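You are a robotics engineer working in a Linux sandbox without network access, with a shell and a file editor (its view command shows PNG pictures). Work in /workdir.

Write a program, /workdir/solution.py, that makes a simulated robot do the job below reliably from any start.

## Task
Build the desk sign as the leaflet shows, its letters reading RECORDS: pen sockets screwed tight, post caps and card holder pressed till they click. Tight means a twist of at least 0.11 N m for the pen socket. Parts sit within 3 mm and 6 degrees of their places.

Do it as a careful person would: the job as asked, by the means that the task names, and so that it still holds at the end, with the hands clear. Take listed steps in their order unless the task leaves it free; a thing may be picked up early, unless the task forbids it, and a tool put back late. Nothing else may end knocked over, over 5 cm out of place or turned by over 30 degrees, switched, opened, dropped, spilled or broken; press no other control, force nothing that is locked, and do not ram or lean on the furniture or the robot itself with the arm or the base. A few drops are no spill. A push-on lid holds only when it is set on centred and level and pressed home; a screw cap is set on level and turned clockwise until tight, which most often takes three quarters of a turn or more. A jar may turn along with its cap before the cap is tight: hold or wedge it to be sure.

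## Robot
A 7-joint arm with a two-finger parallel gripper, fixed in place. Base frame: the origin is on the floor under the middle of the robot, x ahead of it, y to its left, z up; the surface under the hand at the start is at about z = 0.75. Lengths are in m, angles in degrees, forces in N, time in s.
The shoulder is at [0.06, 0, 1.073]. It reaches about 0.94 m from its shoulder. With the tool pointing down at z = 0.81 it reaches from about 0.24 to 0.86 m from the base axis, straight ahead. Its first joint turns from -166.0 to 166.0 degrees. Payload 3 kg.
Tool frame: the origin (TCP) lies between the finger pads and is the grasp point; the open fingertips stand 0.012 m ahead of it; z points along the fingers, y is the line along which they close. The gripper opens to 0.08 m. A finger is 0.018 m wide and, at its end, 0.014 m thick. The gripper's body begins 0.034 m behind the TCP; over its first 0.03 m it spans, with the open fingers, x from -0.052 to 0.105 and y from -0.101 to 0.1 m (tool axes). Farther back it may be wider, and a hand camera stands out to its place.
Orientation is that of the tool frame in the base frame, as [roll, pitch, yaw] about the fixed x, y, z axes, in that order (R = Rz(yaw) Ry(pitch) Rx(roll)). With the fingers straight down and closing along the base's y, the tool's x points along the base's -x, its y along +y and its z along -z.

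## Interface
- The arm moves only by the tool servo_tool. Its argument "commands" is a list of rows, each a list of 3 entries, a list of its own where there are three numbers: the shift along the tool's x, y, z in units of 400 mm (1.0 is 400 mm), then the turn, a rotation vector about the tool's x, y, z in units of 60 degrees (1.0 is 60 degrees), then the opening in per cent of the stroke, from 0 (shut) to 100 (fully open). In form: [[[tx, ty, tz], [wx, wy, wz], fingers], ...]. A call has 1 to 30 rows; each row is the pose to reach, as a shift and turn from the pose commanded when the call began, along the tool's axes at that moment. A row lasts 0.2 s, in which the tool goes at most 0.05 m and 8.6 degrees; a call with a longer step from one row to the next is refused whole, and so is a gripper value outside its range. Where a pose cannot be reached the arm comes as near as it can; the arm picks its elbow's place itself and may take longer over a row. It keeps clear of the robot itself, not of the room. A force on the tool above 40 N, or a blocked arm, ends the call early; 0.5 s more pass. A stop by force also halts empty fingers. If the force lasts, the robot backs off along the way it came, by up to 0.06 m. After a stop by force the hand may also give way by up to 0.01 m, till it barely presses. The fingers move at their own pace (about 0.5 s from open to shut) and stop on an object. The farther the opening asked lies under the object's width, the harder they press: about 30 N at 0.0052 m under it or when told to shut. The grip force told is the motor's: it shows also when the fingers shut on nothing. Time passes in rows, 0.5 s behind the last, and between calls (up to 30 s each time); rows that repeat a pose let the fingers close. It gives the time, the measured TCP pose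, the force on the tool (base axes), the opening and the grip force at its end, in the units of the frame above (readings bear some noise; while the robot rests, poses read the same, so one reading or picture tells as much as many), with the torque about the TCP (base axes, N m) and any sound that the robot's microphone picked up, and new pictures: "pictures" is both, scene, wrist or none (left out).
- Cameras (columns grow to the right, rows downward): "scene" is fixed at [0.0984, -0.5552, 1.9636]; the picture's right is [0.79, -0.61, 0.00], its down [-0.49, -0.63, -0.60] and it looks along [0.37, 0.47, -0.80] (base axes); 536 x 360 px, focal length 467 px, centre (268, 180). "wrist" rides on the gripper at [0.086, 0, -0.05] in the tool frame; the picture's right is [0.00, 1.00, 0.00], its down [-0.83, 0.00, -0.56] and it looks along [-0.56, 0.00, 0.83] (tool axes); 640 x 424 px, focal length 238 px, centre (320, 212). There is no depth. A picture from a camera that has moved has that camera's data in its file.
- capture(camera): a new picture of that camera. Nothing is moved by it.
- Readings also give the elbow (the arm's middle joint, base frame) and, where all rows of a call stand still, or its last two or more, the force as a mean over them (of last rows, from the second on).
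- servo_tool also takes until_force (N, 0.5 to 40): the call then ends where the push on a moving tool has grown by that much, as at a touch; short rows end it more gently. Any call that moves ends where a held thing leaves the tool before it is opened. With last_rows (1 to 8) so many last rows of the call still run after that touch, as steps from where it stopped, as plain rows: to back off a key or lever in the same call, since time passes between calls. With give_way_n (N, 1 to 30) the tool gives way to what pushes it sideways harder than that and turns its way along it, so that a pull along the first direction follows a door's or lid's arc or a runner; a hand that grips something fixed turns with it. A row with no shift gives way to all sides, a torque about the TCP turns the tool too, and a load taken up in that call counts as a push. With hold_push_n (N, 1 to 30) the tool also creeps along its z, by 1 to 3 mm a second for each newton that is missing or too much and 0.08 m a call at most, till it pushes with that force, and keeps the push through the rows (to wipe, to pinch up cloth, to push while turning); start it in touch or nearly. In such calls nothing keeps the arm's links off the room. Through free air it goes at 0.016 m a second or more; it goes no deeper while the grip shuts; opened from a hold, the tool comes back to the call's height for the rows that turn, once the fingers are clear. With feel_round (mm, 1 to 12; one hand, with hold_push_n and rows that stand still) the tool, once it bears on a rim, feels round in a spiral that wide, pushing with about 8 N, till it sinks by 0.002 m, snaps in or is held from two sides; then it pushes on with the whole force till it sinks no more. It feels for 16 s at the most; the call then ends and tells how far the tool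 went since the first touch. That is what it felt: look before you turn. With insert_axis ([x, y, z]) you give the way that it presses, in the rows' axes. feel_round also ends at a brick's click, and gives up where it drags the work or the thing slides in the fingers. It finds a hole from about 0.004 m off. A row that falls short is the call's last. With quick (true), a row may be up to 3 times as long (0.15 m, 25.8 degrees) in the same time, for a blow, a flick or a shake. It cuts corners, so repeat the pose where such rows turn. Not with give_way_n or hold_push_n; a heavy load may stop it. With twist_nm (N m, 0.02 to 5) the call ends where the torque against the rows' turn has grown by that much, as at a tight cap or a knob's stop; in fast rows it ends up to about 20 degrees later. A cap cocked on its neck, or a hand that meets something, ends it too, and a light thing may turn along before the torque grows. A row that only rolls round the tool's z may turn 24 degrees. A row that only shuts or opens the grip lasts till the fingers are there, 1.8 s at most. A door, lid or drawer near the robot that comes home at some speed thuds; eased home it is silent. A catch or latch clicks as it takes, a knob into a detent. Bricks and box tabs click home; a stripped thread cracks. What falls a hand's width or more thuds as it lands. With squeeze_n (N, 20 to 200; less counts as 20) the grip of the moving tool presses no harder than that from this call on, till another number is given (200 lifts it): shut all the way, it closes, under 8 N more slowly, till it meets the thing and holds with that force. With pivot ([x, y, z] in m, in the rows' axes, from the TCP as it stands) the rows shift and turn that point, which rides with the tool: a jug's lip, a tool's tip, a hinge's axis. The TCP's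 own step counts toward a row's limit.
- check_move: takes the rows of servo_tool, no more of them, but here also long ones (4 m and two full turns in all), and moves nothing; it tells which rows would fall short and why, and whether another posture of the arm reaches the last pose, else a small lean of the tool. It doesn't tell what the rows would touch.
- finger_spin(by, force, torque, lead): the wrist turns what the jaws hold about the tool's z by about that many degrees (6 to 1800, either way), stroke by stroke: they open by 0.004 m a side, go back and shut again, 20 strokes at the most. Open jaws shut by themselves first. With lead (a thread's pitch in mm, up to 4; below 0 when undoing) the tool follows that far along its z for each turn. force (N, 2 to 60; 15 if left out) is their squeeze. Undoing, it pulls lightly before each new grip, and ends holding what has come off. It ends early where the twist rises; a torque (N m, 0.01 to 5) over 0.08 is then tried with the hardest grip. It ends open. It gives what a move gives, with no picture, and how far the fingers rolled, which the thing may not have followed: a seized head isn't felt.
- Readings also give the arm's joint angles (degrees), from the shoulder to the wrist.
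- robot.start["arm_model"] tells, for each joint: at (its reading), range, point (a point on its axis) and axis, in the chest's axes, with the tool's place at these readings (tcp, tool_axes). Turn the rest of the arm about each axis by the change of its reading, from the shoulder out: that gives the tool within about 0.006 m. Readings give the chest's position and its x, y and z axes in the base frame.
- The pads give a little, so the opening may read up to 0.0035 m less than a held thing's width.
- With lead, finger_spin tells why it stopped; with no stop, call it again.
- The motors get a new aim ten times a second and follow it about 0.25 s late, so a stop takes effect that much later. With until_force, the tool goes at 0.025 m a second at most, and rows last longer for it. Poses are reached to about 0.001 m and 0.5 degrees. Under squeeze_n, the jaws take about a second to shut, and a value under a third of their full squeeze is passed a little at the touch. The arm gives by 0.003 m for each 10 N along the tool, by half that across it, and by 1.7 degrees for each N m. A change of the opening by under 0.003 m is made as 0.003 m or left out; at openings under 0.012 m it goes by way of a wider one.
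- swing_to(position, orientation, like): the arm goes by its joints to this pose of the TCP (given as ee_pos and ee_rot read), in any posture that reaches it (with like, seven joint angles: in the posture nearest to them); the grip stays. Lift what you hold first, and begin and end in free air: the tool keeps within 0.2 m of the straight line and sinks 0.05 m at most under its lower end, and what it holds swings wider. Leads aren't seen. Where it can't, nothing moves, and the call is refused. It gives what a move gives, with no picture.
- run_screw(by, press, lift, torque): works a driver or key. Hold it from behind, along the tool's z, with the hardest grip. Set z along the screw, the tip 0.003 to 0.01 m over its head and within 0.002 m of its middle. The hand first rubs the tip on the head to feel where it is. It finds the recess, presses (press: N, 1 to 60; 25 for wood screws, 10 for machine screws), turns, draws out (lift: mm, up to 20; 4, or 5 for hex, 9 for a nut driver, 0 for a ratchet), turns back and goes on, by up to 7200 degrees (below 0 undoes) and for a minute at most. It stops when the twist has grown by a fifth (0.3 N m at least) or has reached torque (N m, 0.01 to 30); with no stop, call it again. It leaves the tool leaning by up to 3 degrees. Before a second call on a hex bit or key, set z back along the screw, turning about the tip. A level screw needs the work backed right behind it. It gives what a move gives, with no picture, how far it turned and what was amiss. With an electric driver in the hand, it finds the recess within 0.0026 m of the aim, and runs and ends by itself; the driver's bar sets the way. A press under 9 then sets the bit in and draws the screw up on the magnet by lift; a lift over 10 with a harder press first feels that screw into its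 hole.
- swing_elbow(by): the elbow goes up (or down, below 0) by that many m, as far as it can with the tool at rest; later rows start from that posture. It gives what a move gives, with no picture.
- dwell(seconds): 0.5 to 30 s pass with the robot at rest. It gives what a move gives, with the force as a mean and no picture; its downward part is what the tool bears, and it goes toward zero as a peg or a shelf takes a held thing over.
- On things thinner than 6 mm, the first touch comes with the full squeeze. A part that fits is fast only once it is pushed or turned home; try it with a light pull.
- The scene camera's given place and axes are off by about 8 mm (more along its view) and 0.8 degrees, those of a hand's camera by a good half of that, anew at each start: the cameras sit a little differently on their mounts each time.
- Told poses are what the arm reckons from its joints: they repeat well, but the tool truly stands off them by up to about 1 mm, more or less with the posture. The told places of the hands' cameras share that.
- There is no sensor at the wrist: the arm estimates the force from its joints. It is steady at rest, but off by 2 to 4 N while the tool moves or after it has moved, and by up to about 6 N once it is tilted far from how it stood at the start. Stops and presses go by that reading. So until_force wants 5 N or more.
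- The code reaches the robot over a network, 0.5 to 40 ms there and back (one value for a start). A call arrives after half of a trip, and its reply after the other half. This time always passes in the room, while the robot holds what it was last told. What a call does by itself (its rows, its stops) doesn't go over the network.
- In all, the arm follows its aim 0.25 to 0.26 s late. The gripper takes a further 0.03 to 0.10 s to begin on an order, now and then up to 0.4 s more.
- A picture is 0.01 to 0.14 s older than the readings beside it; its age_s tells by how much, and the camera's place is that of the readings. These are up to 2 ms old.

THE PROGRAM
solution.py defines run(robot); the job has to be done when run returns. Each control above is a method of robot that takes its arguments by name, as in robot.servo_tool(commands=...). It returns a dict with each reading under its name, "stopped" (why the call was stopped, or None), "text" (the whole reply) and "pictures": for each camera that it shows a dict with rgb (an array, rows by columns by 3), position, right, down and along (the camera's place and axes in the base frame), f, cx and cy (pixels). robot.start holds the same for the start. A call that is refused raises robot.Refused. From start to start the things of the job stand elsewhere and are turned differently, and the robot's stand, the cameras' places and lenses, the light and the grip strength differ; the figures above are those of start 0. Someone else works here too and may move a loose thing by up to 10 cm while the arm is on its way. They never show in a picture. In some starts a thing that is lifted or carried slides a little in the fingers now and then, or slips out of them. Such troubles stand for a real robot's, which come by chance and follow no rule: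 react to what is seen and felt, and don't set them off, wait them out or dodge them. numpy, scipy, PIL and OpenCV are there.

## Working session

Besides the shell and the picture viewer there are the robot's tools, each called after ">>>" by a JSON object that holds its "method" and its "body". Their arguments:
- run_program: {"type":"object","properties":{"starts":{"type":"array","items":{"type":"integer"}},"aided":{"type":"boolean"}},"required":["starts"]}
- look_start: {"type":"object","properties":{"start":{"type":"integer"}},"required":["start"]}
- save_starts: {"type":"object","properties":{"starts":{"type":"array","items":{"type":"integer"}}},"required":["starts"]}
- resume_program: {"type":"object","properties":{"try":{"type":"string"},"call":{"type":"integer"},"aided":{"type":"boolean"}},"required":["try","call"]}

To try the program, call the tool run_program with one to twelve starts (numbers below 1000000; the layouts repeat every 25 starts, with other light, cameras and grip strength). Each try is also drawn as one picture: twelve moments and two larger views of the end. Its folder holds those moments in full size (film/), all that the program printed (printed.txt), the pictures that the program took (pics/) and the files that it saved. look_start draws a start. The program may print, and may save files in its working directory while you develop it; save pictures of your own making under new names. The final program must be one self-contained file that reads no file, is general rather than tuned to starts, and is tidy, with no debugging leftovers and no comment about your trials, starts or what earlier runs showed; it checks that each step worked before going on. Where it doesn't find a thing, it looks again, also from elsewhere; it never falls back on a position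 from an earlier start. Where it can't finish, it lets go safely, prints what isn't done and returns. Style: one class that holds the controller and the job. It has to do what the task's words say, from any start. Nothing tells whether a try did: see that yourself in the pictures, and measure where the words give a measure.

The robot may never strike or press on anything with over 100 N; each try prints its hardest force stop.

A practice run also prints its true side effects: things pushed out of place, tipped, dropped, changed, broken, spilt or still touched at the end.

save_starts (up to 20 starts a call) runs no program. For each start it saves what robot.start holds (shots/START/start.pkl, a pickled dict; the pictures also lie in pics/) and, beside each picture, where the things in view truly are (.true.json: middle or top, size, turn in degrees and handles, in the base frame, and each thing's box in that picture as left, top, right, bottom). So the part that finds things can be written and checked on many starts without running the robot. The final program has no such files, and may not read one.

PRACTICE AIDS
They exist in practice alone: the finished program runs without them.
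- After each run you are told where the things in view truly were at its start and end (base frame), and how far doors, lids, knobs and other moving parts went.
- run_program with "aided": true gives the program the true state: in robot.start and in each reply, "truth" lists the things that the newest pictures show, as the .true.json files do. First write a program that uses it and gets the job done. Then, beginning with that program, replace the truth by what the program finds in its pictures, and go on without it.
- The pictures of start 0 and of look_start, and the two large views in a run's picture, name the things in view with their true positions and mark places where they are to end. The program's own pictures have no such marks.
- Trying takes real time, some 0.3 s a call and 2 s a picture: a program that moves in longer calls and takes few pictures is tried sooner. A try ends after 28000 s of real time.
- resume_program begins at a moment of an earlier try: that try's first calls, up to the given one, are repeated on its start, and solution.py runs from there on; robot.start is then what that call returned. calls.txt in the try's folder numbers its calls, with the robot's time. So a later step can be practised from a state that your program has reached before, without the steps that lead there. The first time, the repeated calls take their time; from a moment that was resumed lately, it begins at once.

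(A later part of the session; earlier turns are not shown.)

```bash
cd /workdir && cat src/g_read.py src/j_job.py
```

```text
# ---------------------------------------------------------------- reading the parts
# A part's outline leaves open which way round it is. Its print and its holes tell that.

WORD = 'RECORDS'
DOT = 0.5       # mm between the points at which a printed face is looked up


def inks(drawing, cell):
    """The patches of ink that a drawing shows side by side, its cells so many mm wide."""
    patches = zip(*(line.split() for line in drawing.strip().splitlines()))
    patches = [np.float32([['.:+#'.index(c) for c in row] for row in patch]) for patch in patches]
    return [cv2.resize(patch, None, fx=cell / DOT, fy=cell / DOT) for patch in patches]


LETTER.labels = 'RECODS'
LETTER.prints = [(at(0, -7.9, 26) @ turn('x', 90), inks("""
    .#####+:...... ..:++++++#+... ......:+++:... .....:++:..... .++++++::..... .....::+:.....
    .#######+..... ..:########... ....:#######:. ...:######:... :########+.... ....+#####:...
    .###::###:.... ..:##++++++... ...+####+###+. ..+###++###:.. :###++#####... ...+######+...
    .##+...##+.... ..:##:........ ..+##+....:++. ..##+....##+.. :##.....+##+.. ...##+..:++...
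    .##+...##+.... ..+##......... .:##+......... .+#+......##:. :##......+##.. ...##:........
    .##+..:##+.... ..+##:........ .+#+.......... .##:......+#+. :##.......##:. ...###:.......
    .###+####..... ..+###++++:... .##+.......... .##.......:#+. :##.......+#+. ...:###+......
    .#######:..... ..:#######+... .##:.......... :##.......:#+. :##.......+#+. ....+####:....
    .###+###+..... ..+###++++:... .##:.......... .##.......:#+. :##.......+#+. .....:####....
    .##+..###:.... ..+##:........ .##+.......... .##:......+#+. :##.......##:. .......+##+...
    .##+..:###.... ..:##......... .+##.......... .+#+......##:. :##......:##.. ........+##...
    .##+...:##+... ..:##:........ ..###......:+. .:##:....+##.. :##.....:##+.. ..:#....+##...
    .##+....+##:.. ..+##+::::+... ..:###+:::+##. ..+###++###:.. :##+:++####... ..:##:::##+...
    .##+.....###.. ..+########:.. ...:########+. ...+######:... :########+.... ..:#######:...
    .++:.....:++:. ..:########... ....:++###+:.. ....:+#++:.... :######+:..... ...:+####:....
    .............. .............. .............. .............. .............. ..............
    """, 1.6)), (at(0, 0, 44), inks("""
    ..:::+:... ...:::::.. ....:::... ...:++:... ..:::::... ...::::...
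    .:######:. ..+#####:. ..:####+.. ..+####+.. .+#####+.. ..+####+..
    .:######+. ..+#####:. ..######+. .:######:. .+######:. .:######:.
    .:##:.+##. ..+##+::.. .:##+:###. .+##.:##+. .+##..##+. .:##::##+.
    .:##..:##. ..+##..... .:##..+##. .+#+..+#+. .+#+..##+. .+##..:+:.
    .:##..+##. ..+##..... .:##..+##. .+#+..+#+. .+#+..+#+. .:##:.....
    .:##+:##+. ..+##:.... .:##..:+:. .+#+..+#+. .+#+..+#+. ..###:....
    .:######:. ..+####+.. .:##...... .+#+..+#+. .+#+..+#+. ..:###:...
    .:######.. ..+#####.. .:##...... .+#+..+#+. .+#+..+#+. ...:###:..
    .:##+:##+. ..+##++:.. .:##...... .+#+..+#+. .+#+..+#+. ....:###..
    .:##..+#+. ..+##..... .:##..:#+. .+#+..+#+. .+#+..+#+. .....:##+.
    .:##..+#+. ..+#+..... .:##..+##. .+#+..+#+. .+#+..+#+. .:#+..##+.
    .:##..+#+. ..+#+..... .:##..+##. .+##..##+. .+#+..+#+. .+##..+#+.
    .:##..+#+. ..+##:.... .:##+:###. .+##::##+. .+##..##+. .:##::##+.
    .:##:.+##. ..+#####:. ..######+. .:######:. .+######:. .:######:.
    .:##:.+##. ..+#####:. ..:#####.. ..:####:.. .+#####+.. ..+####+..
    ..++..:+:. ...++++:.. ....:+:... ....::.... .:++++:... ....:::...
    """, 0.75))]
PACK.prints = [(side @ at(0, -6, 40) @ turn('x', 90), inks("""
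    ....................................
    .+#++:#.#...+#++:...++++.+:.:#:+#++.
    .+:..:#.#...++.....++..+:+:.:#..#...
    .+#++:#.#...+###:..++..+++:.:#..#...
    .#+:::#.#...++.....++..#:++.:+..#...
    .#:..:#.###++##++...+##+.:#+#:..#...
    ..........:...::.....:.....:........
    """, 2.0)) for side in spins(180)]
PLATE.prints = [(side @ at(0, -2.5, 30.5) @ turn('x', 90), [-gold for gold in inks("""
    ..............................................................
    .:+++++::++:.:+:.:++++:.:++:.:++:++::+++::..:++::+++::..:++:..
    .:##::::.+#+..+..#+..+#:.+#:..+:.+#..+#.:#+..+#..##..::.#:.::.
    .:++..:..++#+.+.:#:..:#+.+#:..+..+#..+#..##..##..##..:.:#+....
    ..+#++:..+:+#:+.+#:...#+.+#...+..+#..+#::#+..##..##:+:..+##+..
    ..++:::..+.:##+.+#:...#+.+#...+..+#..+#+#+...+#..##:::...:+#+.
    ..++...:.+..:##.:#:..:#+.+#:..+..+#..+#.+#:..##..##...:::..+#.
    .:+#:::+.+:..:#..+#::++..:#+:++..+#..+#:.##:.##..##:::+:+::++.
    .::::::::+:...:...::##:...::+:..:::::+::.:++:::::++::::.:++:..
    ....................:##:......................................
    ......................:.......................................
    """, 2.0)]) for side in spins(180)]

GROOVED = np.array([1.0, 0.0, 0.0])
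for kind, marks in (
        (SOCKET, [mouth(circle(17), 48), mouth(circle(5), 0, -UP)]),
        (CAP, [mouth(rectangle(19, 19), 0, -UP)]), (POT, [mouth(circle(30.2), 34)]),
        (POST, [mouth(rectangle(6, 6, 6), 88), edge_rows([9, -9, 16], [9, 9, 16], GROOVED, GROOVED, HOLLOW),
                np.vstack([edge_rows([9, y, 16], [9, y, 88], GROOVED, GROOVED, HOLLOW) for y in (-3, 3)])])):
    kind.tells = [make_shape([rows], [kind.boxes]) for rows in marks]


def sharpened(image, blur):
    return cv2.GaussianBlur(image, (0, 0), blur) - cv2.GaussianBlur(image, (0, 0), 2.0 / DOT)


def print_evidence(view, frame, patches, blockers):
    """For each patch of ink, how much a face in the picture speaks for it or against it."""
    sight = view.T[:3, 3] - frame[:3, 3]
    pixel, facing = norm(sight) / view.f / MM, unit(sight) @ frame[:3, 2]
    rows, columns = np.array(patches[0].shape) + 4
    x, y = np.meshgrid(np.arange(columns) - columns / 2 + 0.5, rows / 2 - 0.5 - np.arange(rows))
    X = place(frame, np.dstack([x, y, 0 * x]) * DOT * MM)
    if facing < 0.2 or in_sight(view, X[2::5, 2::5].reshape(-1, 3), blockers).mean() < 0.9:
        return np.zeros(len(patches))
    seen = sample(view.rgb, project(view, X)).mean(2).astype(np.float32)
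    seen = sharpened(-seen / (np.percentile(seen, 80) + 1), 0.5)
    blur = min(0.5 * pixel / np.sqrt(facing), 1.5) / DOT
    agreed = [cv2.matchTemplate(seen, sharpened(np.pad(patch, 2), blur)[2:-2, 2:-2], cv2.TM_CCOEFF_NORMED).max()
              for patch in patches]
    agreed = np.maximum(agreed, 0) ** 2 * seen.var() / (seen.var() + 0.015 ** 2)
    return min(facing / pixel ** 2, 1) * (-np.log(1.02 - agreed) - 0.4)


def hole_evidence(view, tells, T, blockers):
    """How much the picture speaks for the rims of a part's holes, or against them."""
    edges = edges_in_view(tells, T, view, blockers)
    if len(edges.X) < 8:
        return 0.0
    sight = view.T[:3, 3] - edges.X.mean(0)
    pixel, facing = norm(sight) / view.f / MM, unit(sight) @ T[:3, :3] @ tells.edges[0, 6:9]
    offset, clear = seek_edges(view, edges, 2)
    return 2 * edges.share * min(facing / pixel, 1) ** 2 * (np.mean(clear / (1 + (offset / 1.5) ** 2)) - 0.4)


def read(thing, view, blockers):
    """Adds what a picture says for each way round that a thing may be, and for each of its labels."""
    kind, more = thing.kind, np.zeros((len(thing.kind.ways), len(thing.kind.labels)))
    for row, T in zip(more, thing.T @ kind.ways):
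        for frame, patches in kind.prints:
            row += print_evidence(view, T @ frame, patches, blockers)
        for tells in kind.tells:
            row += hole_evidence(view, tells, T, blockers)
    thing.evidence = thing.evidence + more


def turn_right_way(thing, label=' '):
    """Gives a thing the pose that its evidence favours; tells how sure that is and whether it changed."""
    ways, column = thing.kind.ways, thing.evidence[:, thing.kind.labels.index(label)]
    best, lead = column.argmax(), np.diff(np.sort(np.r_[-9, column]))[-1]
    alike = np.einsum('aij,btij->abt', (ways[best] @ ways)[:, :3, :3], (ways[:, None] @ thing.kind.twins)[..., :3, :3])
    thing.T, thing.evidence = thing.T @ ways[best], thing.evidence[alike.max(2).argmax(1)]
    return lead, best != 0

    # ------------------------------------------------------------ planning

    def cheapest(self, thing, tools, openings, costs, may_clear):
        """The best of some poses for taking a thing: its number, its cost and the things in its way."""
        near = [other for other in self.things if may_clear and other is not thing and other not in self.seated.values()
                and norm(middle(other) - middle(thing)) < 0.3]
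        world, bother = self.world(thing, *near), np.array([np.inf] + [other.bother for other in near])[:, None]
        for T in self.failed:
            same_turn = np.einsum('nij,ij->n', tools[:, :3, :3], T[:3, :3]) > 2.9
            costs = costs + 2 * (same_turn & (norm((tools - T)[:, :3, 3]) < 15 * MM))
        best, order = Record(cost=np.inf, number=0), np.argsort(costs)
        for some in np.split(order, range(1000, len(order), 1000)):
            if costs[some[0]] >= best.cost:
                break
            strains = self.strains(tools[some], openings[some], world, [boxes_of(other) for other in near])
            total = costs[some] + np.minimum(strains, bother).sum(0)
            k = total.argmin()
            if total[k] < best.cost:
                best = Record(cost=total[k], number=some[k], T=inverse(thing.T) @ tools[some[k]],
                              opening=openings[some[k]], rough=False,
                              in_the_way=list(itertools.compress(near, strains[1:, k] > bother[1:, 0])))
        return best

    def plan_pinch(self, plate, freely):
        """The grip to take the flat plate by its edges, such that it can be let go at the plinth's ledge."""
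        tools, opening = plate.T @ EDGE_GRIPS, np.full(len(EDGE_GRIPS), PLATE.size[2] + PLAY)
        costs = np.abs(EDGE_GRIPS[:, 0, 3]) / 0.01 + 20 * slant_cost(tools, 45, 0.4)
        costs += self.strain(self.plinth.T @ LEDGE @ EDGE_GRIPS, opening, self.world(plate), 4 * MM, -1 * MM)
        best = self.cheapest(plate, tools, opening, costs, freely)
        best.least = costs.min()
        return best

    def plan(self, thing, seat, freely):
        """The grip to take a thing by, with its next rest unless it can go straight to the seat.

        Freely, the grip may also be askew, or need other parts to be cleared away first.
        """
        if lies_flat(thing.kind, thing.T):
            return self.plan_pinch(thing, freely)
        kind, options = thing.kind, grips(thing.kind)
        seating = 6 * slant_cost(options.T, seat.most_tilt if seat else 95)
        if seat:
            some, openings = np.isfinite(seating), np.broadcast_to(options.width + PLAY, seating.shape)
            seating[some] += self.strain(self.plinth.T @ seat.T @ options.T[some], openings[some], self.world(thing))
        to_go, then, stops = ways_home(kind, seating.min(0), bool(seat))
        thing.T = squared_up(thing)
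        tools = thing.T @ options.T
        stop = max(stops, key=lambda stop: stop.side.T[2, :3] @ thing.T[2, :3])
        same = [side for side in steady_sides(kind)
                if ((side.T @ kind.twins)[:, 2, :3] @ stop.side.T[2, :3]).max() > 0.9]
        again = REGRIP * thing.laid * bool(seat)       # what it costs more to lay it down as it lies now
        costs = slant_cost(tools, 65, 0.4) + to_go + [again * bool(rest and rest.side in same) for rest in then]
        openings = np.tile(options.width + PLAY, len(tools))
        best = self.cheapest(thing, tools.reshape(-1, 4, 4), openings, costs.ravel(), freely)
        best.then = then[best.number % len(then)]
        if freely and best.cost > stop.cost + ASKEW + 1 and self.sunk(thing) < 5 * MM:
            tools, openings, askew = rough_grips(thing)
            rough = self.cheapest(thing, tools, openings, askew + stop.cost + ASKEW + again, True)
            if rough.cost < best.cost:
                best, rough.then, rough.rough = rough, stop, True
        best.least = costs.min()
        return best

    def slides(self, thing):
        """The ways to slide a part over what it rests on."""
        boxes, world, centre = boxes_of(thing), self.world(thing), middle(thing)
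        if self.sunk(thing) > 3 * MM or np.ptp(corners(boxes)[:, 2]) > 60 * MM:
            return
        opening = max(np.sort(thing.kind.size)[1] - 26 * MM, 0) * (thing.kind is not PLATE)

        def room(by):
            return clearance(moved_boxes(pose(by + 3 * MM * UP)[None], boxes), world, 0)[0]

        def strain(tools, by):
            return self.strain(shifted(tools, by + 3 * MM * UP), opening, world, 7 * MM, 2 * MM)

        for poses, risk, ways, rakes in sliding_holds(thing):
            lever = (poses[:, :3, 3] + FINGERTIP * poses[:, :3, 2] - centre) @ (thing.T[:3, 2] * [1, 1, 0])
            first = risk + strain(poses, 0) + (tilt_of(poses) / 45) ** 2 + (lever / 0.015) ** 2
            for way in ways:
                tools, costs = poses, first
                for by in np.arange(0.02, max(0.11, thing.kind.size[0]), 0.02)[:, None] * way:
                    tools, costs = tools[np.isfinite(costs)], costs[np.isfinite(costs)]
                    if (not len(tools) or room(by) < room(0) - 1.5 * MM
                            or np.ptp(self.level(centre + np.outer([0, 1], by + 0.015 * way))) > 2 * MM):
                        break
                    costs = costs + 0.4 + strain(tools, by) / 3
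                    yield Record(cost=SLIDE + costs.min(), things=[thing], by=by, tool=tools[costs.argmin()],
                                 opening=opening, rakes=rakes, in_the_way=[])

    def tray_slide(self, tray, by):
        """The way to draw a tray with the open fingers on its bare top, or to push it back by its front."""
        things, pushed = [tray] + self.load(tray), by @ self.site[:3, 1] > 0
        tools = bearing_on(place(tray.T, grid(80, 20, [TRAY_TOP])), [0])
        if pushed:
            tools = np.array([tray.T @ hand((x, -0.138, FINGERTIP + 4 * MM), yaw, tilt)
                              for x in (0, -0.03, 0.03) for yaw in (90, -90) for tilt in (0, -15, 15)])
        costs = SLIDE + norm(by) / 0.1 + norm((tools - tray.T)[:, :2, 3]) / 0.1
        for shift, world in ((0 * by, self.world()), (by, self.world(*things))):
            costs += self.strain(shifted(tools, shift + 8 * MM * UP), WIDE, world, 7 * MM, 4 * MM)
        swept = moved_boxes(np.array([pose(share * by) for share in (0.5, 1)]), boxes_of(tray)[:1])
        in_the_way = [other for other in self.things + [self.plinth]
                      if other not in things and clearance(swept, boxes_of(other), 5 * MM).min() < 5 * MM]
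        return Record(cost=costs.min() + sum(other.bother for other in in_the_way), things=things,
                      by=by, tool=tools[costs.argmin()], opening=WIDE, rakes=pushed, in_the_way=in_the_way)

    def next_move(self, thing, seat, freely, trays=(), far_sighted=False):
        """The best way to get at a thing: a grip, or a slide of it or of one of the trays to make room.
< truncated lines 245-542 >
... 0])
        near = norm(PLINTH.edges[:, :3] - seat.T[:3, 3]) < 0.06
        rims = make_shape([PLINTH.edges[near]], [PLINTH.boxes])
        blockers = boxes_of(*self.things)
        blockers[:, 3, :3] += 1.5 * MM
        return fit(rims, self.plinth.T, [view], blockers, (1, 1, 0.01, 0.01, 0.01, 0.01), (3, 2, 2))[0] @ seat.T

    def bring_over(self, seat):
        """Holds the thing just over its seat; gives the thing's pose when it is in."""
        thing, checked, squared = self.held, False, False
        tools = self.plinth.T @ seat.T @ thing.kind.twins @ inverse(thing.in_hand)
        cost = self.strain(tools, self.gap + PLAY, self.world(), 4 * MM, -1 * MM)
        cost += np.array([norm(turn_between(self.tool, T)) for T in tools]) / 240
        cost += norm(((tools @ CAMERA) - self.plinth.T)[:, :2, 3]) / 0.1
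        cost[1:] += 4 * (thing.kind in (PLATE, PACK))       # these keep their fronts to the front
        if not np.isfinite(cost.min()):
            raise Trouble(f'the {thing.kind.name} cannot be seated as it is held')
        twin = thing.kind.twins[cost.argmin()]
        goal = self.plinth.T @ seat.T @ twin
        over = (seat.depth + 14 * MM) * UP
        for _ in range(5):
            self.carry(shifted(goal, over), 14 * MM)
            view = self.snap()
            self.check_hold(view)
            in_doubt = thing.score < 0.5 or not same_pose(thing.in_hand, thing.gripped, 2, 1.3)
            if thing.kind is PLATE and in_doubt and not squared:
                self.square_up()
                squared = True
                continue
            if self.follow_up(self.plinth, [view], False) < 0.3 and not checked:
                self.check_plinth()
                goal, checked = self.plinth.T @ seat.T @ twin, True
                continue
            goal = self.seat_seen(seat, view) @ twin
            if same_pose(shifted(goal, over), thing.T, 3, 3):
                return goal
        raise Trouble(f'the {thing.kind.name} does not come over its seat')

    def insert(self, seat, proud=0.0):
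        """Sets the held thing into its seat, but for so many mm; gives the hand's pose when it is home."""
        thing, bottom = self.held, np.inf
        for feel in (2.5, 4, 5):
            goal = self.bring_over(seat)
            tool, sank = goal @ inverse(thing.in_hand), False
            self.settle(shifted(tool, (seat.depth + 4 * MM) * UP), 0.4 * MM, 2)
            self.creep(shifted(tool, -6 * MM * UP))
            if (self.tool - tool)[2, 3] > (proud + 1.5) * MM:
                sank = self.send([self.tool] * 3, hold_push_n=10, feel_round=feel,
                                 insert_axis=(-self.tool[2, :3]).tolist())
                self.creep(shifted(self.tool, ((tool - self.tool)[2, 3] - 2 * MM) * UP))
            short = (self.tool - tool)[2, 3]
            if -4.5 * MM < short < (proud + 2) * MM:
                return tool
            if sank and abs(self.tool[2, 3] - bottom) < 1 * MM and seat.how == 'insert' and thing.kind is not PLATE:
                self.feel_slide(goal[2, 3])
                return self.tool
            bottom = self.tool[2, 3] if sank else np.inf
            if short > seat.depth + 1.5 * MM and thing.kind is not PLATE:
                self.feel_slide(goal[2, 3] + seat.depth)
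            self.rise(max(goal[2, 3] + seat.depth - thing.T[2, 3], 0) + 14 * MM, 8 * MM)
            if thing.kind is PLATE:
                self.square_up()
        raise Trouble(f'the {thing.kind.name} does not go in')

    def press(self, seat):
        """Sets the held thing on its seat and presses it till it clicks."""
        thing, self.clicked = self.held, False
        self.insert(seat, 3)
        self.send([self.tool] * 12, hold_push_n=30)
        if not self.clicked:
            self.let_go()
            top, yaw = place(self.plinth.T @ seat.T, thing.kind.size * UP), yaw_and_lean(self.tool)[0]
            self.set_fingers(0)
            self.travel(hand(top + (FINGERTIP + 10 * MM) * UP, yaw), 1 * MM)
            self.creep(shifted(self.tool, -14 * MM * UP))
            self.send([self.tool] * 12, hold_push_n=30)
            if not self.clicked:
                self.creep(shifted(self.tool, -4 * MM * UP), 12, 0.5 * MM)
            self.rise(0.04)
        if not self.clicked:
            raise Trouble(f'the {thing.kind.name} did not click')
        self.fastened.add(seat)

    def screw(self, seat):
        """Sets the held thing on its stud and turns it till it is tight."""
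        thing, tool = self.held, self.insert(seat, 4.5)
        self.settle(shifted(tool, (self.tool - tool)[2, 3] * UP), 0.7 * MM, 1)
        self.send([self.tool] * 5, hold_push_n=3)
        self.held, thing.T, rolled = None, self.plinth.T @ seat.T, 0
        for _ in range(3):
            self.note(self.robot.finger_spin(by=1080, force=15, torque=0.16, lead=1.25))
            rolled += self.reply.get('fingers rolled', 0)
            if self.reply['stopped']:
                break
        self.opening = self.gap
        self.rise(0.05, 10 * MM)
        self.check_plinth()
        if rolled < 1000 or rolled > 3000:
            self.forget(thing)
            raise Trouble(f'the {thing.kind.name} did not take the thread')
        self.fastened.add(seat)

    def misfit(self, thing, seat):
        """How far a part is from its seat, as a share of what the leaflet allows."""
        goal = self.plinth.T @ seat.T
        angle = min(norm(turn_between(thing.T, T)) for T in goal @ thing.kind.twins)
        if thing.kind.round:
            angle = np.degrees(np.arccos(min(thing.T[2, 2], 1)))
        return max(norm(middle(thing) - place(goal, thing.kind.centre)) / (3 * MM), angle / 6)

    def is_home(self, thing, seat):
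        """Whether a part stands well enough in its seat; the more often a pen was set, the more it may lean."""
        allowed = 0.6 + 0.05 * self.tried[seat] if thing.kind.wobble > 1 else 0.7
        return seat.how == 'insert' and self.misfit(thing, seat) < allowed

    def see_lean(self, pen, seat):
        """Finds from two sides how a pen leans against the rim of its socket."""
        kind, goal, blockers = pen.kind, self.plinth.T @ seat.T, self.blockers(pen)
        views = [self.snap(), self.look_near(goal, (0, 0, 80), (0, -100, 190))]
        T = best_start(kind, leanings(kind, goal), views, blockers, grid(1.5, 1.5), 120)[0]
        T = fit(kind, T, views, blockers, (1, 1, 0.3, 3, 3, 1))[0]
        pen.T = shifted(T, (goal - T)[:3] @ [*kind.pivot, 1] + 0.8 * MM * unit(T[:3, 2] * [1, 1, 0]))

    def sits(self, thing, seat, view):
        """Whether a picture shows the part in its seat."""
        self.follow_up(self.plinth, [view], False)
        thing.T = self.plinth.T @ seat.T
        seen = self.refit(thing, view, 6) and self.misfit(thing, seat) < 2
        if not (seen and thing.kind.wobble > 1):
            thing.T = self.plinth.T @ seat.T
        return seen

    def seat_held(self, seat):
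        """Brings the held thing home, lets it go and sees that it sits."""
        thing = self.held
        self.tried[seat] += 1
        getattr(self, seat.how)(seat)
        self.seated[seat] = thing
        if self.held:
            self.let_go()
        if seat in self.fastened:
            thing.T = self.plinth.T @ seat.T
        elif not (self.sits(thing, seat, self.snap())
                  or any(self.sits(thing, seat, view) for view in self.look_round(middle(thing), 80, 240, 3))):
            self.forget(thing)
            raise Trouble(f'the {thing.kind.name} does not seem to sit')
        elif thing.kind.wobble > 1:
            self.see_lean(thing, seat)
            if not self.is_home(thing, seat):
                del self.seated[seat]

    def handle(self, thing, seat):
        """Brings a thing one step nearer to its seat or, with no seat, out of the way."""
        kind, move = thing.kind, self.next_move(thing, seat, bool(seat), self.trays * bool(seat))
        for slack in (0, 1.5 * MM, 3 * MM) if seat else ():
            if not np.isfinite(move.cost):
                self.slack = slack
                move = self.next_move(thing, seat, True, self.trays, True)
        if not np.isfinite(move.cost):
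            thing.bother = np.inf
            if seat:
                self.forget(thing)
            raise Trouble(f'there is no room to take the {kind.name}')
        if move.in_the_way:
            self.handle(move.in_the_way[0], None)
        elif hasattr(move, 'by'):
            self.slide(move)
        elif lies_flat(kind, thing.T):
            self.lean_in_gap(thing, move)
        else:
            self.failed.append(thing.T @ move.T)
            self.take(thing, move, seat.label if seat and len(kind.ways) > 1 and (kind.tells or kind.prints) else None)
            self.failed.pop()
            if move.then:
                self.put_aside(move.then, 400 if seat else 120)
            else:
                self.seat_held(seat)

    def work_on(self, seat):
        self.slack = 0.0
        if self.held and self.held.kind is seat.kind:
            self.seat_held(seat)
            return
        thing = self.choose(seat)
        if self.is_home(thing, seat):
            self.seated[seat] = thing
        elif lies_flat(thing.kind, thing.T):
            self.stand_up(thing, seat)
        else:
            self.handle(thing, seat)

    def loose(self, kind):
        return [thing for thing in self.things if thing.kind is kind and thing not in self.seated.values()]

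    def choose(self, seat):
        """A loose part for the seat, known well enough to be taken."""
        kind = seat.kind
        if kind is LETTER or not self.loose(kind) or self.last in self.lost[-1:]:
            self.seek(kind)
        loose = self.loose(kind)
        if not loose:
            raise Trouble(f'no {kind.name} is to be seen')
        if kind is LETTER:
            self.last = self.choose_letter(loose, seat)
            return self.last
        if self.last not in loose:
            self.last = min(loose, key=lambda thing: self.plan(thing, seat, False).cost if len(loose) > 1 else 0)
            if kind.hides_itself:
                self.look_again(self.last)
        thing = self.last
        if len(kind.ways) > 1 and (kind.tells or kind.prints):
            self.inspect(thing, lambda: turn_right_way(thing)[0] > 0.3)
            turn_right_way(thing)
        return thing

    def choose_letter(self, loose, seat):
        """The block that reads as the seat's letter, with all the open seats in mind."""
        seats = [seat] + [other for other in SEATS if other.kind is LETTER and other not in (seat, *self.seated)]
        for _ in range(len(loose)):
            worth = np.array([[thing.evidence[:, LETTER.labels.index(other.label)].max() for other in seats]
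                              for thing in loose])
            worth[:, 0] = np.where(worth[:, 0] > 1, 1.05, 1) * worth[:, 0]
            rows, columns = linear_sum_assignment(-worth)
            thing = loose[rows[columns.argmin()]]
            if self.last in loose and LETTER.labels[self.last.evidence.max(0).argmax()] == seat.label:
                thing = self.last

            def sure():
                best = thing.evidence.max(0)
                return (turn_right_way(thing, seat.label)[0] > 0.6
                        and best[LETTER.labels.index(seat.label)] > max(np.sort(best)[-2] + 0.6, 1.0))
            self.inspect(thing, sure)
            if sure():
                return thing
            if thing.evidence.max() < 1:
                if any(alike(thing, other) for other in self.lost):
                    self.handle(thing, None)
                else:
                    self.forget(thing)
                break
        raise Trouble(f'no letter reads {seat.label}')

    def recover(self):
        """Gets the hand clear after some trouble, and empty if what it holds can be put down."""
        thing = self.held
        if not thing:
            self.set_fingers(self.gap + 6 * MM)
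            self.rise(np.clip(DESK + 0.13 - self.tool[2, 3], 0, 0.04))
            return
        self.rise(self.sunk(thing) + 10 * MM, 8 * MM)
        if thing.kind is PLATE:     # it is hard to take up again once it lies flat
            return
        stops = ways_home(thing.kind, np.zeros(len(grips(thing.kind).cost)), False)[2]
        self.put_aside(min(stops, key=lambda rest: lay_down(thing, rest.side)[0]))

    def attempt(self, step, *details):
        """Does a step, and recovers if it goes wrong."""
        for action in (lambda: step(*details), self.recover):
            try:
                return action()
            except (Trouble, self.robot.Refused) as trouble:
                print(trouble)

    def look_over(self):
        """Looks the sign over from the front; what isn't seen in its seat is no longer taken for home."""
        views = self.tour([((0.6 * x, 0), (x, -130)) for x in (120, 0, -120)], 250)
        self.follow_up(self.plinth, views)
        self.review(views)

    def open_seats(self):
        return [seat for seat in SEATS if seat not in self.seated]

    def build(self):
        """Works through the leaflet till each part is seen to be home, or a seat has had its tries."""
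        tries = dict.fromkeys(SEATS, 15)
        for _ in range(3):
            while self.open_seats():
                seat = self.open_seats()[0]
                if tries[seat] <= 0:
                    return
                self.attempt(self.work_on, seat)
                tries[seat] -= 1 if self.loose(seat.kind) else 3
            self.attempt(self.look_over)
            if not self.open_seats():
                return

    def push_back(self, tray):
        """Slides a tray back to where it stood."""
        by = self.drawn[tray] - middle(tray)
        if norm(by) > 15 * MM:
            move = self.tray_slide(tray, by * min(0.175 / norm(by), 1))
            if not np.isfinite(move.cost) or move.in_the_way:
                raise Trouble('a tray cannot be pushed back')
            self.slide(move)

    def leave(self):
        """Sets down what the hand still holds, and takes the hand clear of the desk."""
        if self.held:
            self.travel(shifted(self.tool, self.free_spots(400)[0] + 0.15 * UP - self.tool[:3, 3]))
            self.creep(shifted(self.tool, -0.16 * UP), stride=4 * MM)
            self.let_go()
        self.travel(self.site @ hand((0, -0.2, 0.25), 90))

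    def run(self):
        try:
            self.find_plinth()
            self.survey()
        except (Trouble, self.robot.Refused) as trouble:
            print(trouble)
        else:
            self.build()
            for tray in 2 * list(self.drawn) * (not self.held):
                self.attempt(self.push_back, tray)
            self.attempt(self.leave)
        undone = [f'{seat.kind.name} {seat.label}'.strip() for seat in self.open_seats()]
        print('not done: ' + ', '.join(undone) if undone else 'the sign is built')


def run(robot):
    SignBuilder(robot).run()
```

```bash
cd /workdir && sed -n 108,410p src/j_job.py
```

```text
    def next_move(self, thing, seat, freely, trays=(), far_sighted=False):
        """The best way to get at a thing: a grip, or a slide of it or of one of the trays to make room.

        Far-sighted, a slide of the thing may also just make room for another.
        """
        best = self.plan(thing, seat, freely)
        least = best.least
        if best.cost < least + SLIDE + 0.5:
            return best
        moves = list(self.slides(thing))
        moves += [self.tray_slide(tray, -by * self.site[:3, 1]) for tray in trays for by in (0.12, 0.17)
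                  if tray not in self.drawn and norm(middle(tray) - middle(thing)) < 0.3]
        for move in sorted(moves, key=lambda move: move.cost):
            if move.cost + least < best.cost:
                poses = [other.T for other in move.things]
                shift_all(move.things, move.by)
                last = move.things[0] is thing and not far_sighted
                move.cost += (self.plan(thing, seat, False) if last else self.next_move(thing, seat, True)).cost
                for other, T in zip(move.things, poses):
                    other.T = T
                best = min(best, move, key=lambda move: move.cost)
        return best

    # ------------------------------------------------------------ taking and putting down

    def set_fingers(self, opening, **options):
        self.opening = min(opening, WIDE)
        self.send([self.tool] * 2, **options)

    def aim(self, thing, grip):
        """The hand's pose for a grip, its fingers level where they nearly are."""
        T = thing.T @ grip.T
        return spun(T, T[:3, 3], unit(np.cross(T[:3, 1], UP)), np.degrees(T[2, 1])) if abs(T[2, 1]) < 0.05 else T

    def take(self, thing, grip, label=None, squeeze=None):
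        kind, world = thing.kind, self.world(thing)
        tool = self.aim(thing, grip)
        spare = clearance(moved_boxes(tool[None], finger_boxes(grip.opening)), world[1:], 6 * MM)[0]
        self.opening = min(grip.opening + 2 * max(spare - 2 * MM, 0), WIDE)
        away = way_out(tool)
        above = corners(boxes_of(thing))[:, 2].max() - tool[2, 3] + 28 * MM
        self.travel(shifted(tool, above * away))
        self.make_sure_of(thing, self.snap())
        if label and turn_right_way(thing, label)[1]:
            raise Trouble(f'the {kind.name} is the other way round')
        tool = self.aim(thing, grip)
        if (np.isinf(tightness(tool[None], grip.opening, world, least=-1.5 * MM)[0])
                or postures(self.arm, [tool])[1] < 1):
            raise Trouble(f'the {kind.name} has moved')
        self.settle(shifted(tool, (above - 10 * MM) * away), 1 * MM, 1)
        if all(self.creep(tool, force, 4 * MM) and norm((tool - self.tool)[:3, 3]) > 3 * MM for force in (9, 6)):
            self.rise(above)
            self.forget(thing)
            raise Trouble(f'the fingers met something at the {kind.name}')
        self.refit(thing, self.snap(), 4)
        self.settle(self.aim(thing, grip), 1.2 * MM, 1)
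        self.set_fingers(0, squeeze_n=squeeze or kind.squeeze)
        thing.width = min(face.width for face in kind.faces) if grip.rough else grip.opening - PLAY
        if not thing.width - 4.5 * MM < self.gap < grip.opening - PLAY + 2 * MM:
            self.forget(thing)
            raise Trouble(f'the fingers did not close on the {kind.name}')
        thing.in_hand = thing.gripped = self.between_fingers(inverse(self.tool) @ thing.T, kind)
        self.held, thing.felt = thing, False
        self.lift()

    def lift(self):
        """Lifts the held thing out of what it stands in; a pen is righted first, or it would jam."""
        thing, low = self.held, self.tool
        if leans_in_hole(thing.kind, thing.T):
            self.settle(shifted(leaning(thing.kind, thing.T), 2 * MM * UP) @ inverse(thing.in_hand), 1 * MM, 1)
        self.rise(self.sunk(thing) + 12 * MM, 8 * MM)
        if self.reply['ft_force'][2] < -7:
            self.creep(shifted(self.tool, (low - self.tool)[2, 3] * UP), 15, 3 * MM)
            self.let_go()
            raise Trouble(f'the {thing.kind.name} is stuck')
        self.sidestep()

    def sidestep(self):
        """Takes the hand and what it holds out from under anything that overhangs them."""
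        steps = grid(9, 9)
        columns = np.array([shifted(self.tool, step + lift * UP) for step in steps for lift in np.arange(0, 0.1, 0.01)])
        gaps = clearance(moved_boxes(columns, self.movers()), self.world(), 6 * MM).reshape(len(steps), -1)
        here = gaps[len(steps) // 2]
        if here.min() < min(here[0] - 0.5 * MM, 4 * MM):
            self.settle(shifted(self.tool, steps[(gaps.min(1) - 0.01 * norm(steps)).argmax()]), 1 * MM, 1)

    def between_fingers(self, seen, kind):
        """A part's pose in the hand once the pads have squared and centred it."""
        faces = [face for face in kind.faces if abs(face.width - 1.5 * MM - self.gap) < 3.5 * MM]
        if not faces:
            return seen
        frames = seen @ np.vstack([kind.twins @ face.frame for face in faces])
        frame = frames[np.abs(frames[:, 1, 1]).argmax()]
        T = nudged(seen, np.r_[0, 0, 0, np.cross(frame[:3, 1], [0, np.sign(frame[1, 1]), 0])], place(seen, kind.centre))
        return shifted(T, [0, -place(T, kind.centre)[1], 0])

    def sunk(self, thing):
        """How far a thing has to rise to be out of what it stands in."""
        boxes, world = boxes_of(thing), self.world(thing, *[top for top in self.fixtures if top.kind is LEAFLET])
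        lifts = np.arange(0, 0.07, 0.002)
        gaps = clearance(moved_boxes(np.array([pose(lift * UP) for lift in lifts]), boxes), world, MM)
        return lifts[np.argmax(gaps > 0)]

    def check_hold(self, view):
        """Fits the held thing's pose in the hand to a picture; it may have turned or slid, but hardly upward."""
        thing, axes = self.held, self.tool[:3, :3]
        kind, blockers, gripped = thing.kind, self.blockers(thing), self.tool @ thing.gripped

        def risen(T):
            return max(((T - gripped) @ inverse(thing.gripped))[2, 3] - 2 * MM, 0) / 0.03
        doubt = (3, 0.3, 0.5) if thing.felt else (1, 0.3, 1.5)
        T, match = sighted(kind, thing.T, view, blockers, doubt, (0.5, 1.5, 0.5), axes)
        found = [(match - risen(T), match, T)]
        across = unit(np.cross(middle(thing) - view.T[:3, 3], axes[:, 1]))
        shifts = np.vstack([np.outer(np.arange(-8, 8.1, 0.6), way) for way in (across, UP)]) * MM
        starts = [(thing.T, 30), (gripped, 3)] + [(shifted(thing.T, -sag * MM * UP), 9) for sag in (12, 24, 36)]
        for start, swing in starts if found[0][0] < 0.8 else ():
            turns = [spun(start, self.tool[:3, 3], axes[:, 1], angle) for angle in range(-swing, swing + 1, 3)]
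            start = best_start(kind, turns, [view], blockers, shifts, 120, kind.wobble > 1)[0]
            other, match = sighted(kind, start, view, blockers, (3, 0.3, 4), (0.5, 10, 0.5), axes)
            moved = norm(turn_between(T, other)) / 200 + norm((other - T)[:3] @ [*kind.centre, 1]) / 0.2
            found.append((match - risen(other) - moved - 0.06 - 0.1 * thing.felt, match, other))
        _, thing.score, thing.T = max(found, key=lambda fitted: fitted[0])
        thing.in_hand, thing.felt = inverse(self.tool) @ thing.T, False
        read(thing, view, blockers)

    def square_up(self):
        """Stands the held plate on the free desk, which levels it, and grips it anew as high as at first."""
        thing, world = self.held, self.world()
        thing.in_hand = thing.gripped
        stands = np.array([pose(spot) @ turn('z', heading(thing.T[:3, 0])) for spot in self.free_spots(400)[:40]])
        tools = stands @ inverse(thing.in_hand)
        cost = self.strain(tools, WIDE / 2, world) + np.arange(len(tools)) / 10
        cost[clearance(moved_boxes(stands, thing.kind.boxes), world[1:], 20 * MM) < 20 * MM] = np.inf
        if np.isinf(cost.min()):
            raise Trouble(f'there is no room to stand the {thing.kind.name}')
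        tool = tools[cost.argmin()]
        self.rise(0.04)
        self.travel(shifted(tool, 0.09 * UP))
        self.creep(shifted(tool, 30 * MM * UP), 15, 4 * MM)
        self.creep(shifted(tool, -6 * MM * UP), 15, 1.5 * MM)
        self.ease_off()
        self.set_fingers(self.gap + 8 * MM)
        self.creep(tool, 9, 3 * MM)
        self.set_fingers(0)
        self.feel_slide(self.site[2, 3])
        self.rise(0.02)
        self.check_hold(self.snap())
        thing.gripped = thing.in_hand

    def lean_in_gap(self, plate, grip):
        """Takes the flat plate by its edges, and leaves it leaning against the plinth."""
        if turn_right_way(plate)[0] < 0.3:
            self.forget(plate)
            raise Trouble(f'the {PLATE.name} cannot be read')
        self.take(plate, grip, squeeze=20)
        self.carry(shifted(self.plinth.T @ LEDGE, 14 * MM * UP), 14 * MM)
        self.creep(shifted(self.tool, -17 * MM * UP), 6, 1 * MM)
        self.let_go()
        view, along = self.snap(), np.outer(np.arange(-6, 7) * MM, self.plinth.T[:3, 1])
        plate.T = best_start(PLATE, self.plinth.T @ IN_GAP, [view], self.blockers(plate), along, 200)[0]
        self.make_sure_of(plate, view)

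    def tip_up(self, plate, path):
        """Tips the leaning plate up with one finger, and takes it by its faces."""
        beside, self.opening = shifted(path[0], 4 * MM * unit(plate.T[:3, 2] * [1, 1, 0])), TIP_OPENING
        self.travel(shifted(beside, 25 * MM * UP), 1 * MM)
        self.creep(beside, 7, 3 * MM)
        if not self.send(path, until_force=15):
            self.set_fingers(0, squeeze_n=PLATE.squeeze)
        if not 1.5 * MM < self.gap < 7 * MM:
            self.forget(plate)
            raise Trouble(f'the {PLATE.name} did not tip up')
        plate.width, plate.in_hand, plate.gripped = 5 * MM, inverse(plate_grip(56.5)), inverse(plate_grip(34))
        self.held = plate
        self.square_up()

    def stand_up(self, plate, seat):
        """Brings a plate that has fallen over one step nearer to being upright in the hand."""
        is_read = turn_right_way(plate)[0] > 0.3
        plate.T = max(plate.T @ PLATE.twins, key=lambda T: T[2, 1])
        path = tipping(plate.T, self.level(place(plate.T, PLATE.size * UP)) + 1.5 * MM)
        if is_read and plate.T[2, 2] > 0.42 and np.isfinite(self.strain(path, TIP_OPENING, self.world(plate))).all():
            self.tip_up(plate, path)
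            return
        if plate.T[2, 1] > 0.9:
            flat = turn('z', heading(plate.T[:3, 0])) @ tipped(90)
            plate.T = set_down(PLATE, flat, np.r_[middle(plate)[:2], self.level(middle(plate))])
        room = moved_boxes(self.plinth.T[None], GAP_ROOM)
        in_the_way = [other for other in self.things if other not in (plate, *self.seated.values())
                      and clearance(room, boxes_of(other), MM)[0] < 0]
        self.handle(*((in_the_way[0], None) if in_the_way else (plate, seat)))

    def feel_slide(self, height):
        """Takes it that the held thing has slid in the fingers, as it bears with its pose at this height."""
        thing = self.held
        thing.T = self.tool @ thing.in_hand
        thing.T = shifted(thing.T, (height - thing.T[2, 3]) * UP)
        thing.in_hand, thing.felt = inverse(self.tool) @ thing.T, True

    def carry(self, goal, room):
        """Takes the held thing to a pose with some room under it, the last of the way down by feel."""
        tool = goal @ inverse(self.held.in_hand)
        if not same_pose(tool, self.tool, 10, 8):
            self.travel(shifted(tool, SAG * UP), 6 * MM)
        if self.creep(tool, 9, 4 * MM):
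            self.feel_slide(goal[2, 3] - room)
            self.rise(room, 8 * MM)
        else:
            self.settle(tool, 1 * MM)

    def let_go(self):
        self.ease_off()
        thing, self.held = self.held, None
        thing.T = self.tool @ thing.in_hand
        self.set_fingers(self.gap + PLAY + 1.5 * MM)
        self.rise(max(corners(boxes_of(thing))[:, 2].max() - self.tool[2, 3], 0) + 30 * MM, 10 * MM)

    def slide(self, move):
        """Draws a part or a tray along with the fingertips."""
        thing, tool, self.opening = move.things[0], move.tool, move.opening
        is_tray, before = thing in self.trays, middle(thing)
        self.travel(shifted(tool, 25 * MM * UP), 1 * MM)
        if not is_tray:
            self.make_sure_of(thing, self.snap())
            tool = shifted(tool, middle(thing) - before)
        self.settle(shifted(tool, 15 * MM * UP), 1 * MM, 1)
        if move.rakes:
            self.creep(tool, 9, 3 * MM)
            end = shifted(self.tool, move.by + 4 * MM * unit(move.by))
            for _ in range(12 if is_tray else 1):       # a tray may catch on the desk, and come free again
                left = norm((end - self.tool)[:3, 3])
                caught = self.creep(end, 12, (1.5 if is_tray else 3) * MM)
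                if not caught or norm((end - self.tool)[:3, 3]) > left - 1 * MM:
                    break
            shift_all(move.things, move.by)
        elif self.creep(shifted(tool, -6 * MM * UP), 5, 1 * MM):
            push = dict(hold_push_n=22 if is_tray else 7, insert_axis=(-self.tool[2, :3]).tolist())
            self.send([self.tool] * 6, **push)
            self.send(waypoints(self.tool, shifted(self.tool, move.by), stride=6 * MM), **push)
            shift_all(move.things, move.by)
        self.rise(0.05)
        if is_tray:
            self.drawn.setdefault(thing, before)
            self.follow_up(thing, [self.look_near(thing.T, (0, 0, 0), (0, -40, 260))])
        else:
            self.make_sure_of(thing, self.snap(), 20)

    def free_spots(self, reach):
        """Points of the desk up to reach (mm) aside: first those with room that are well in front and handy."""
        x, y = np.mgrid[-reach:reach + 1:40, -260:141:40].reshape(2, -1) * MM
        spots = place(self.site, np.c_[x, y, 0 * x])
        room = np.minimum(point_gaps(spots, self.world()[1:]).min(1), 0.09)
        cramped = np.maximum(0.56 - norm(spots[:, :2]), 0) + 0.15 * (y > -0.16)
        return spots[np.argsort(cramped - room + 0.02 * norm(spots - self.tool[:3, 3]) + (room < 0.05))]

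    def resting_place(self, rest, reach):
        """Where on the free desk to let the held thing go, turned for the next grip, and how it then rests."""
        thing, world, opening = self.held, self.world(), self.gap + PLAY
        _, side, flat = lay_down(thing, rest.side)
        best = (np.inf, None)
        for rank, spot in enumerate(self.free_spots(reach)[:120:2]):
            stands = pose(spot) @ spins(15)
            tools = stands @ side @ inverse(thing.in_hand)
            cost = self.strain(tools, opening, world, 4 * MM, -2 * MM) / 2 + rank / 4
            cost += np.array([norm(turn_between(self.tool, T)) for T in tools]) / 180
            cost += np.minimum(self.strain(stands @ rest.side.T @ rest.grip, opening, world), 20)
            best = min(best, (cost.min(), stands[cost.argmin()]), key=lambda pair: pair[0])
            if best[0] < rank / 4 + 1:
                break
        if best[1] is None:
            raise Trouble(f'the {thing.kind.name} cannot be put down so')
        return best[1] @ side, best[1] @ flat

    def put_aside(self, rest, reach=400):
        """Puts the held thing down on the free desk."""
        thing = self.held
        for _ in range(3):
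            goal, flat = self.resting_place(rest, reach)
            self.carry(shifted(goal, 14 * MM * UP), 14 * MM)
            self.check_hold(self.snap())
            if norm(turn_between(thing.T, goal)) < 6:
                break
        self.creep(shifted(goal, 6 * MM * UP) @ inverse(thing.in_hand), 9, 4 * MM)
        self.creep(shifted(goal, -12 * MM * UP) @ inverse(thing.in_hand), 6, 0.7 * MM)
        flat = shifted(flat, (middle(thing) - place(flat, thing.kind.centre)) * [1, 1, 0])
        self.let_go()
        thing.T, thing.laid = flat, thing.laid + 1
        self.make_sure_of(thing, self.snap())

    # ------------------------------------------------------------ seating

    def seat_seen(self, seat, view):
        """The seat's pose as a picture from close by shows it."""
        T, hosts = self.plinth.T @ seat.T, [self.seated[host] for host in seat.hosts]
        if hosts:
            for host in hosts:
                self.refit(host, view, 4)
            off = [(host.T - self.plinth.T @ place_of.T)[:3, 3] for host, place_of in zip(hosts, seat.hosts)]
            return shifted(T, np.clip(np.mean(off, 0), -MM, MM) * [1, 1, 0])
        near = norm(PLINTH.edges[:, :3] - seat.T[:3, 3]) < 0.06
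        rims = make_shape([PLINTH.edges[near]], [PLINTH.boxes])
        blockers = boxes_of(*self.things)
```

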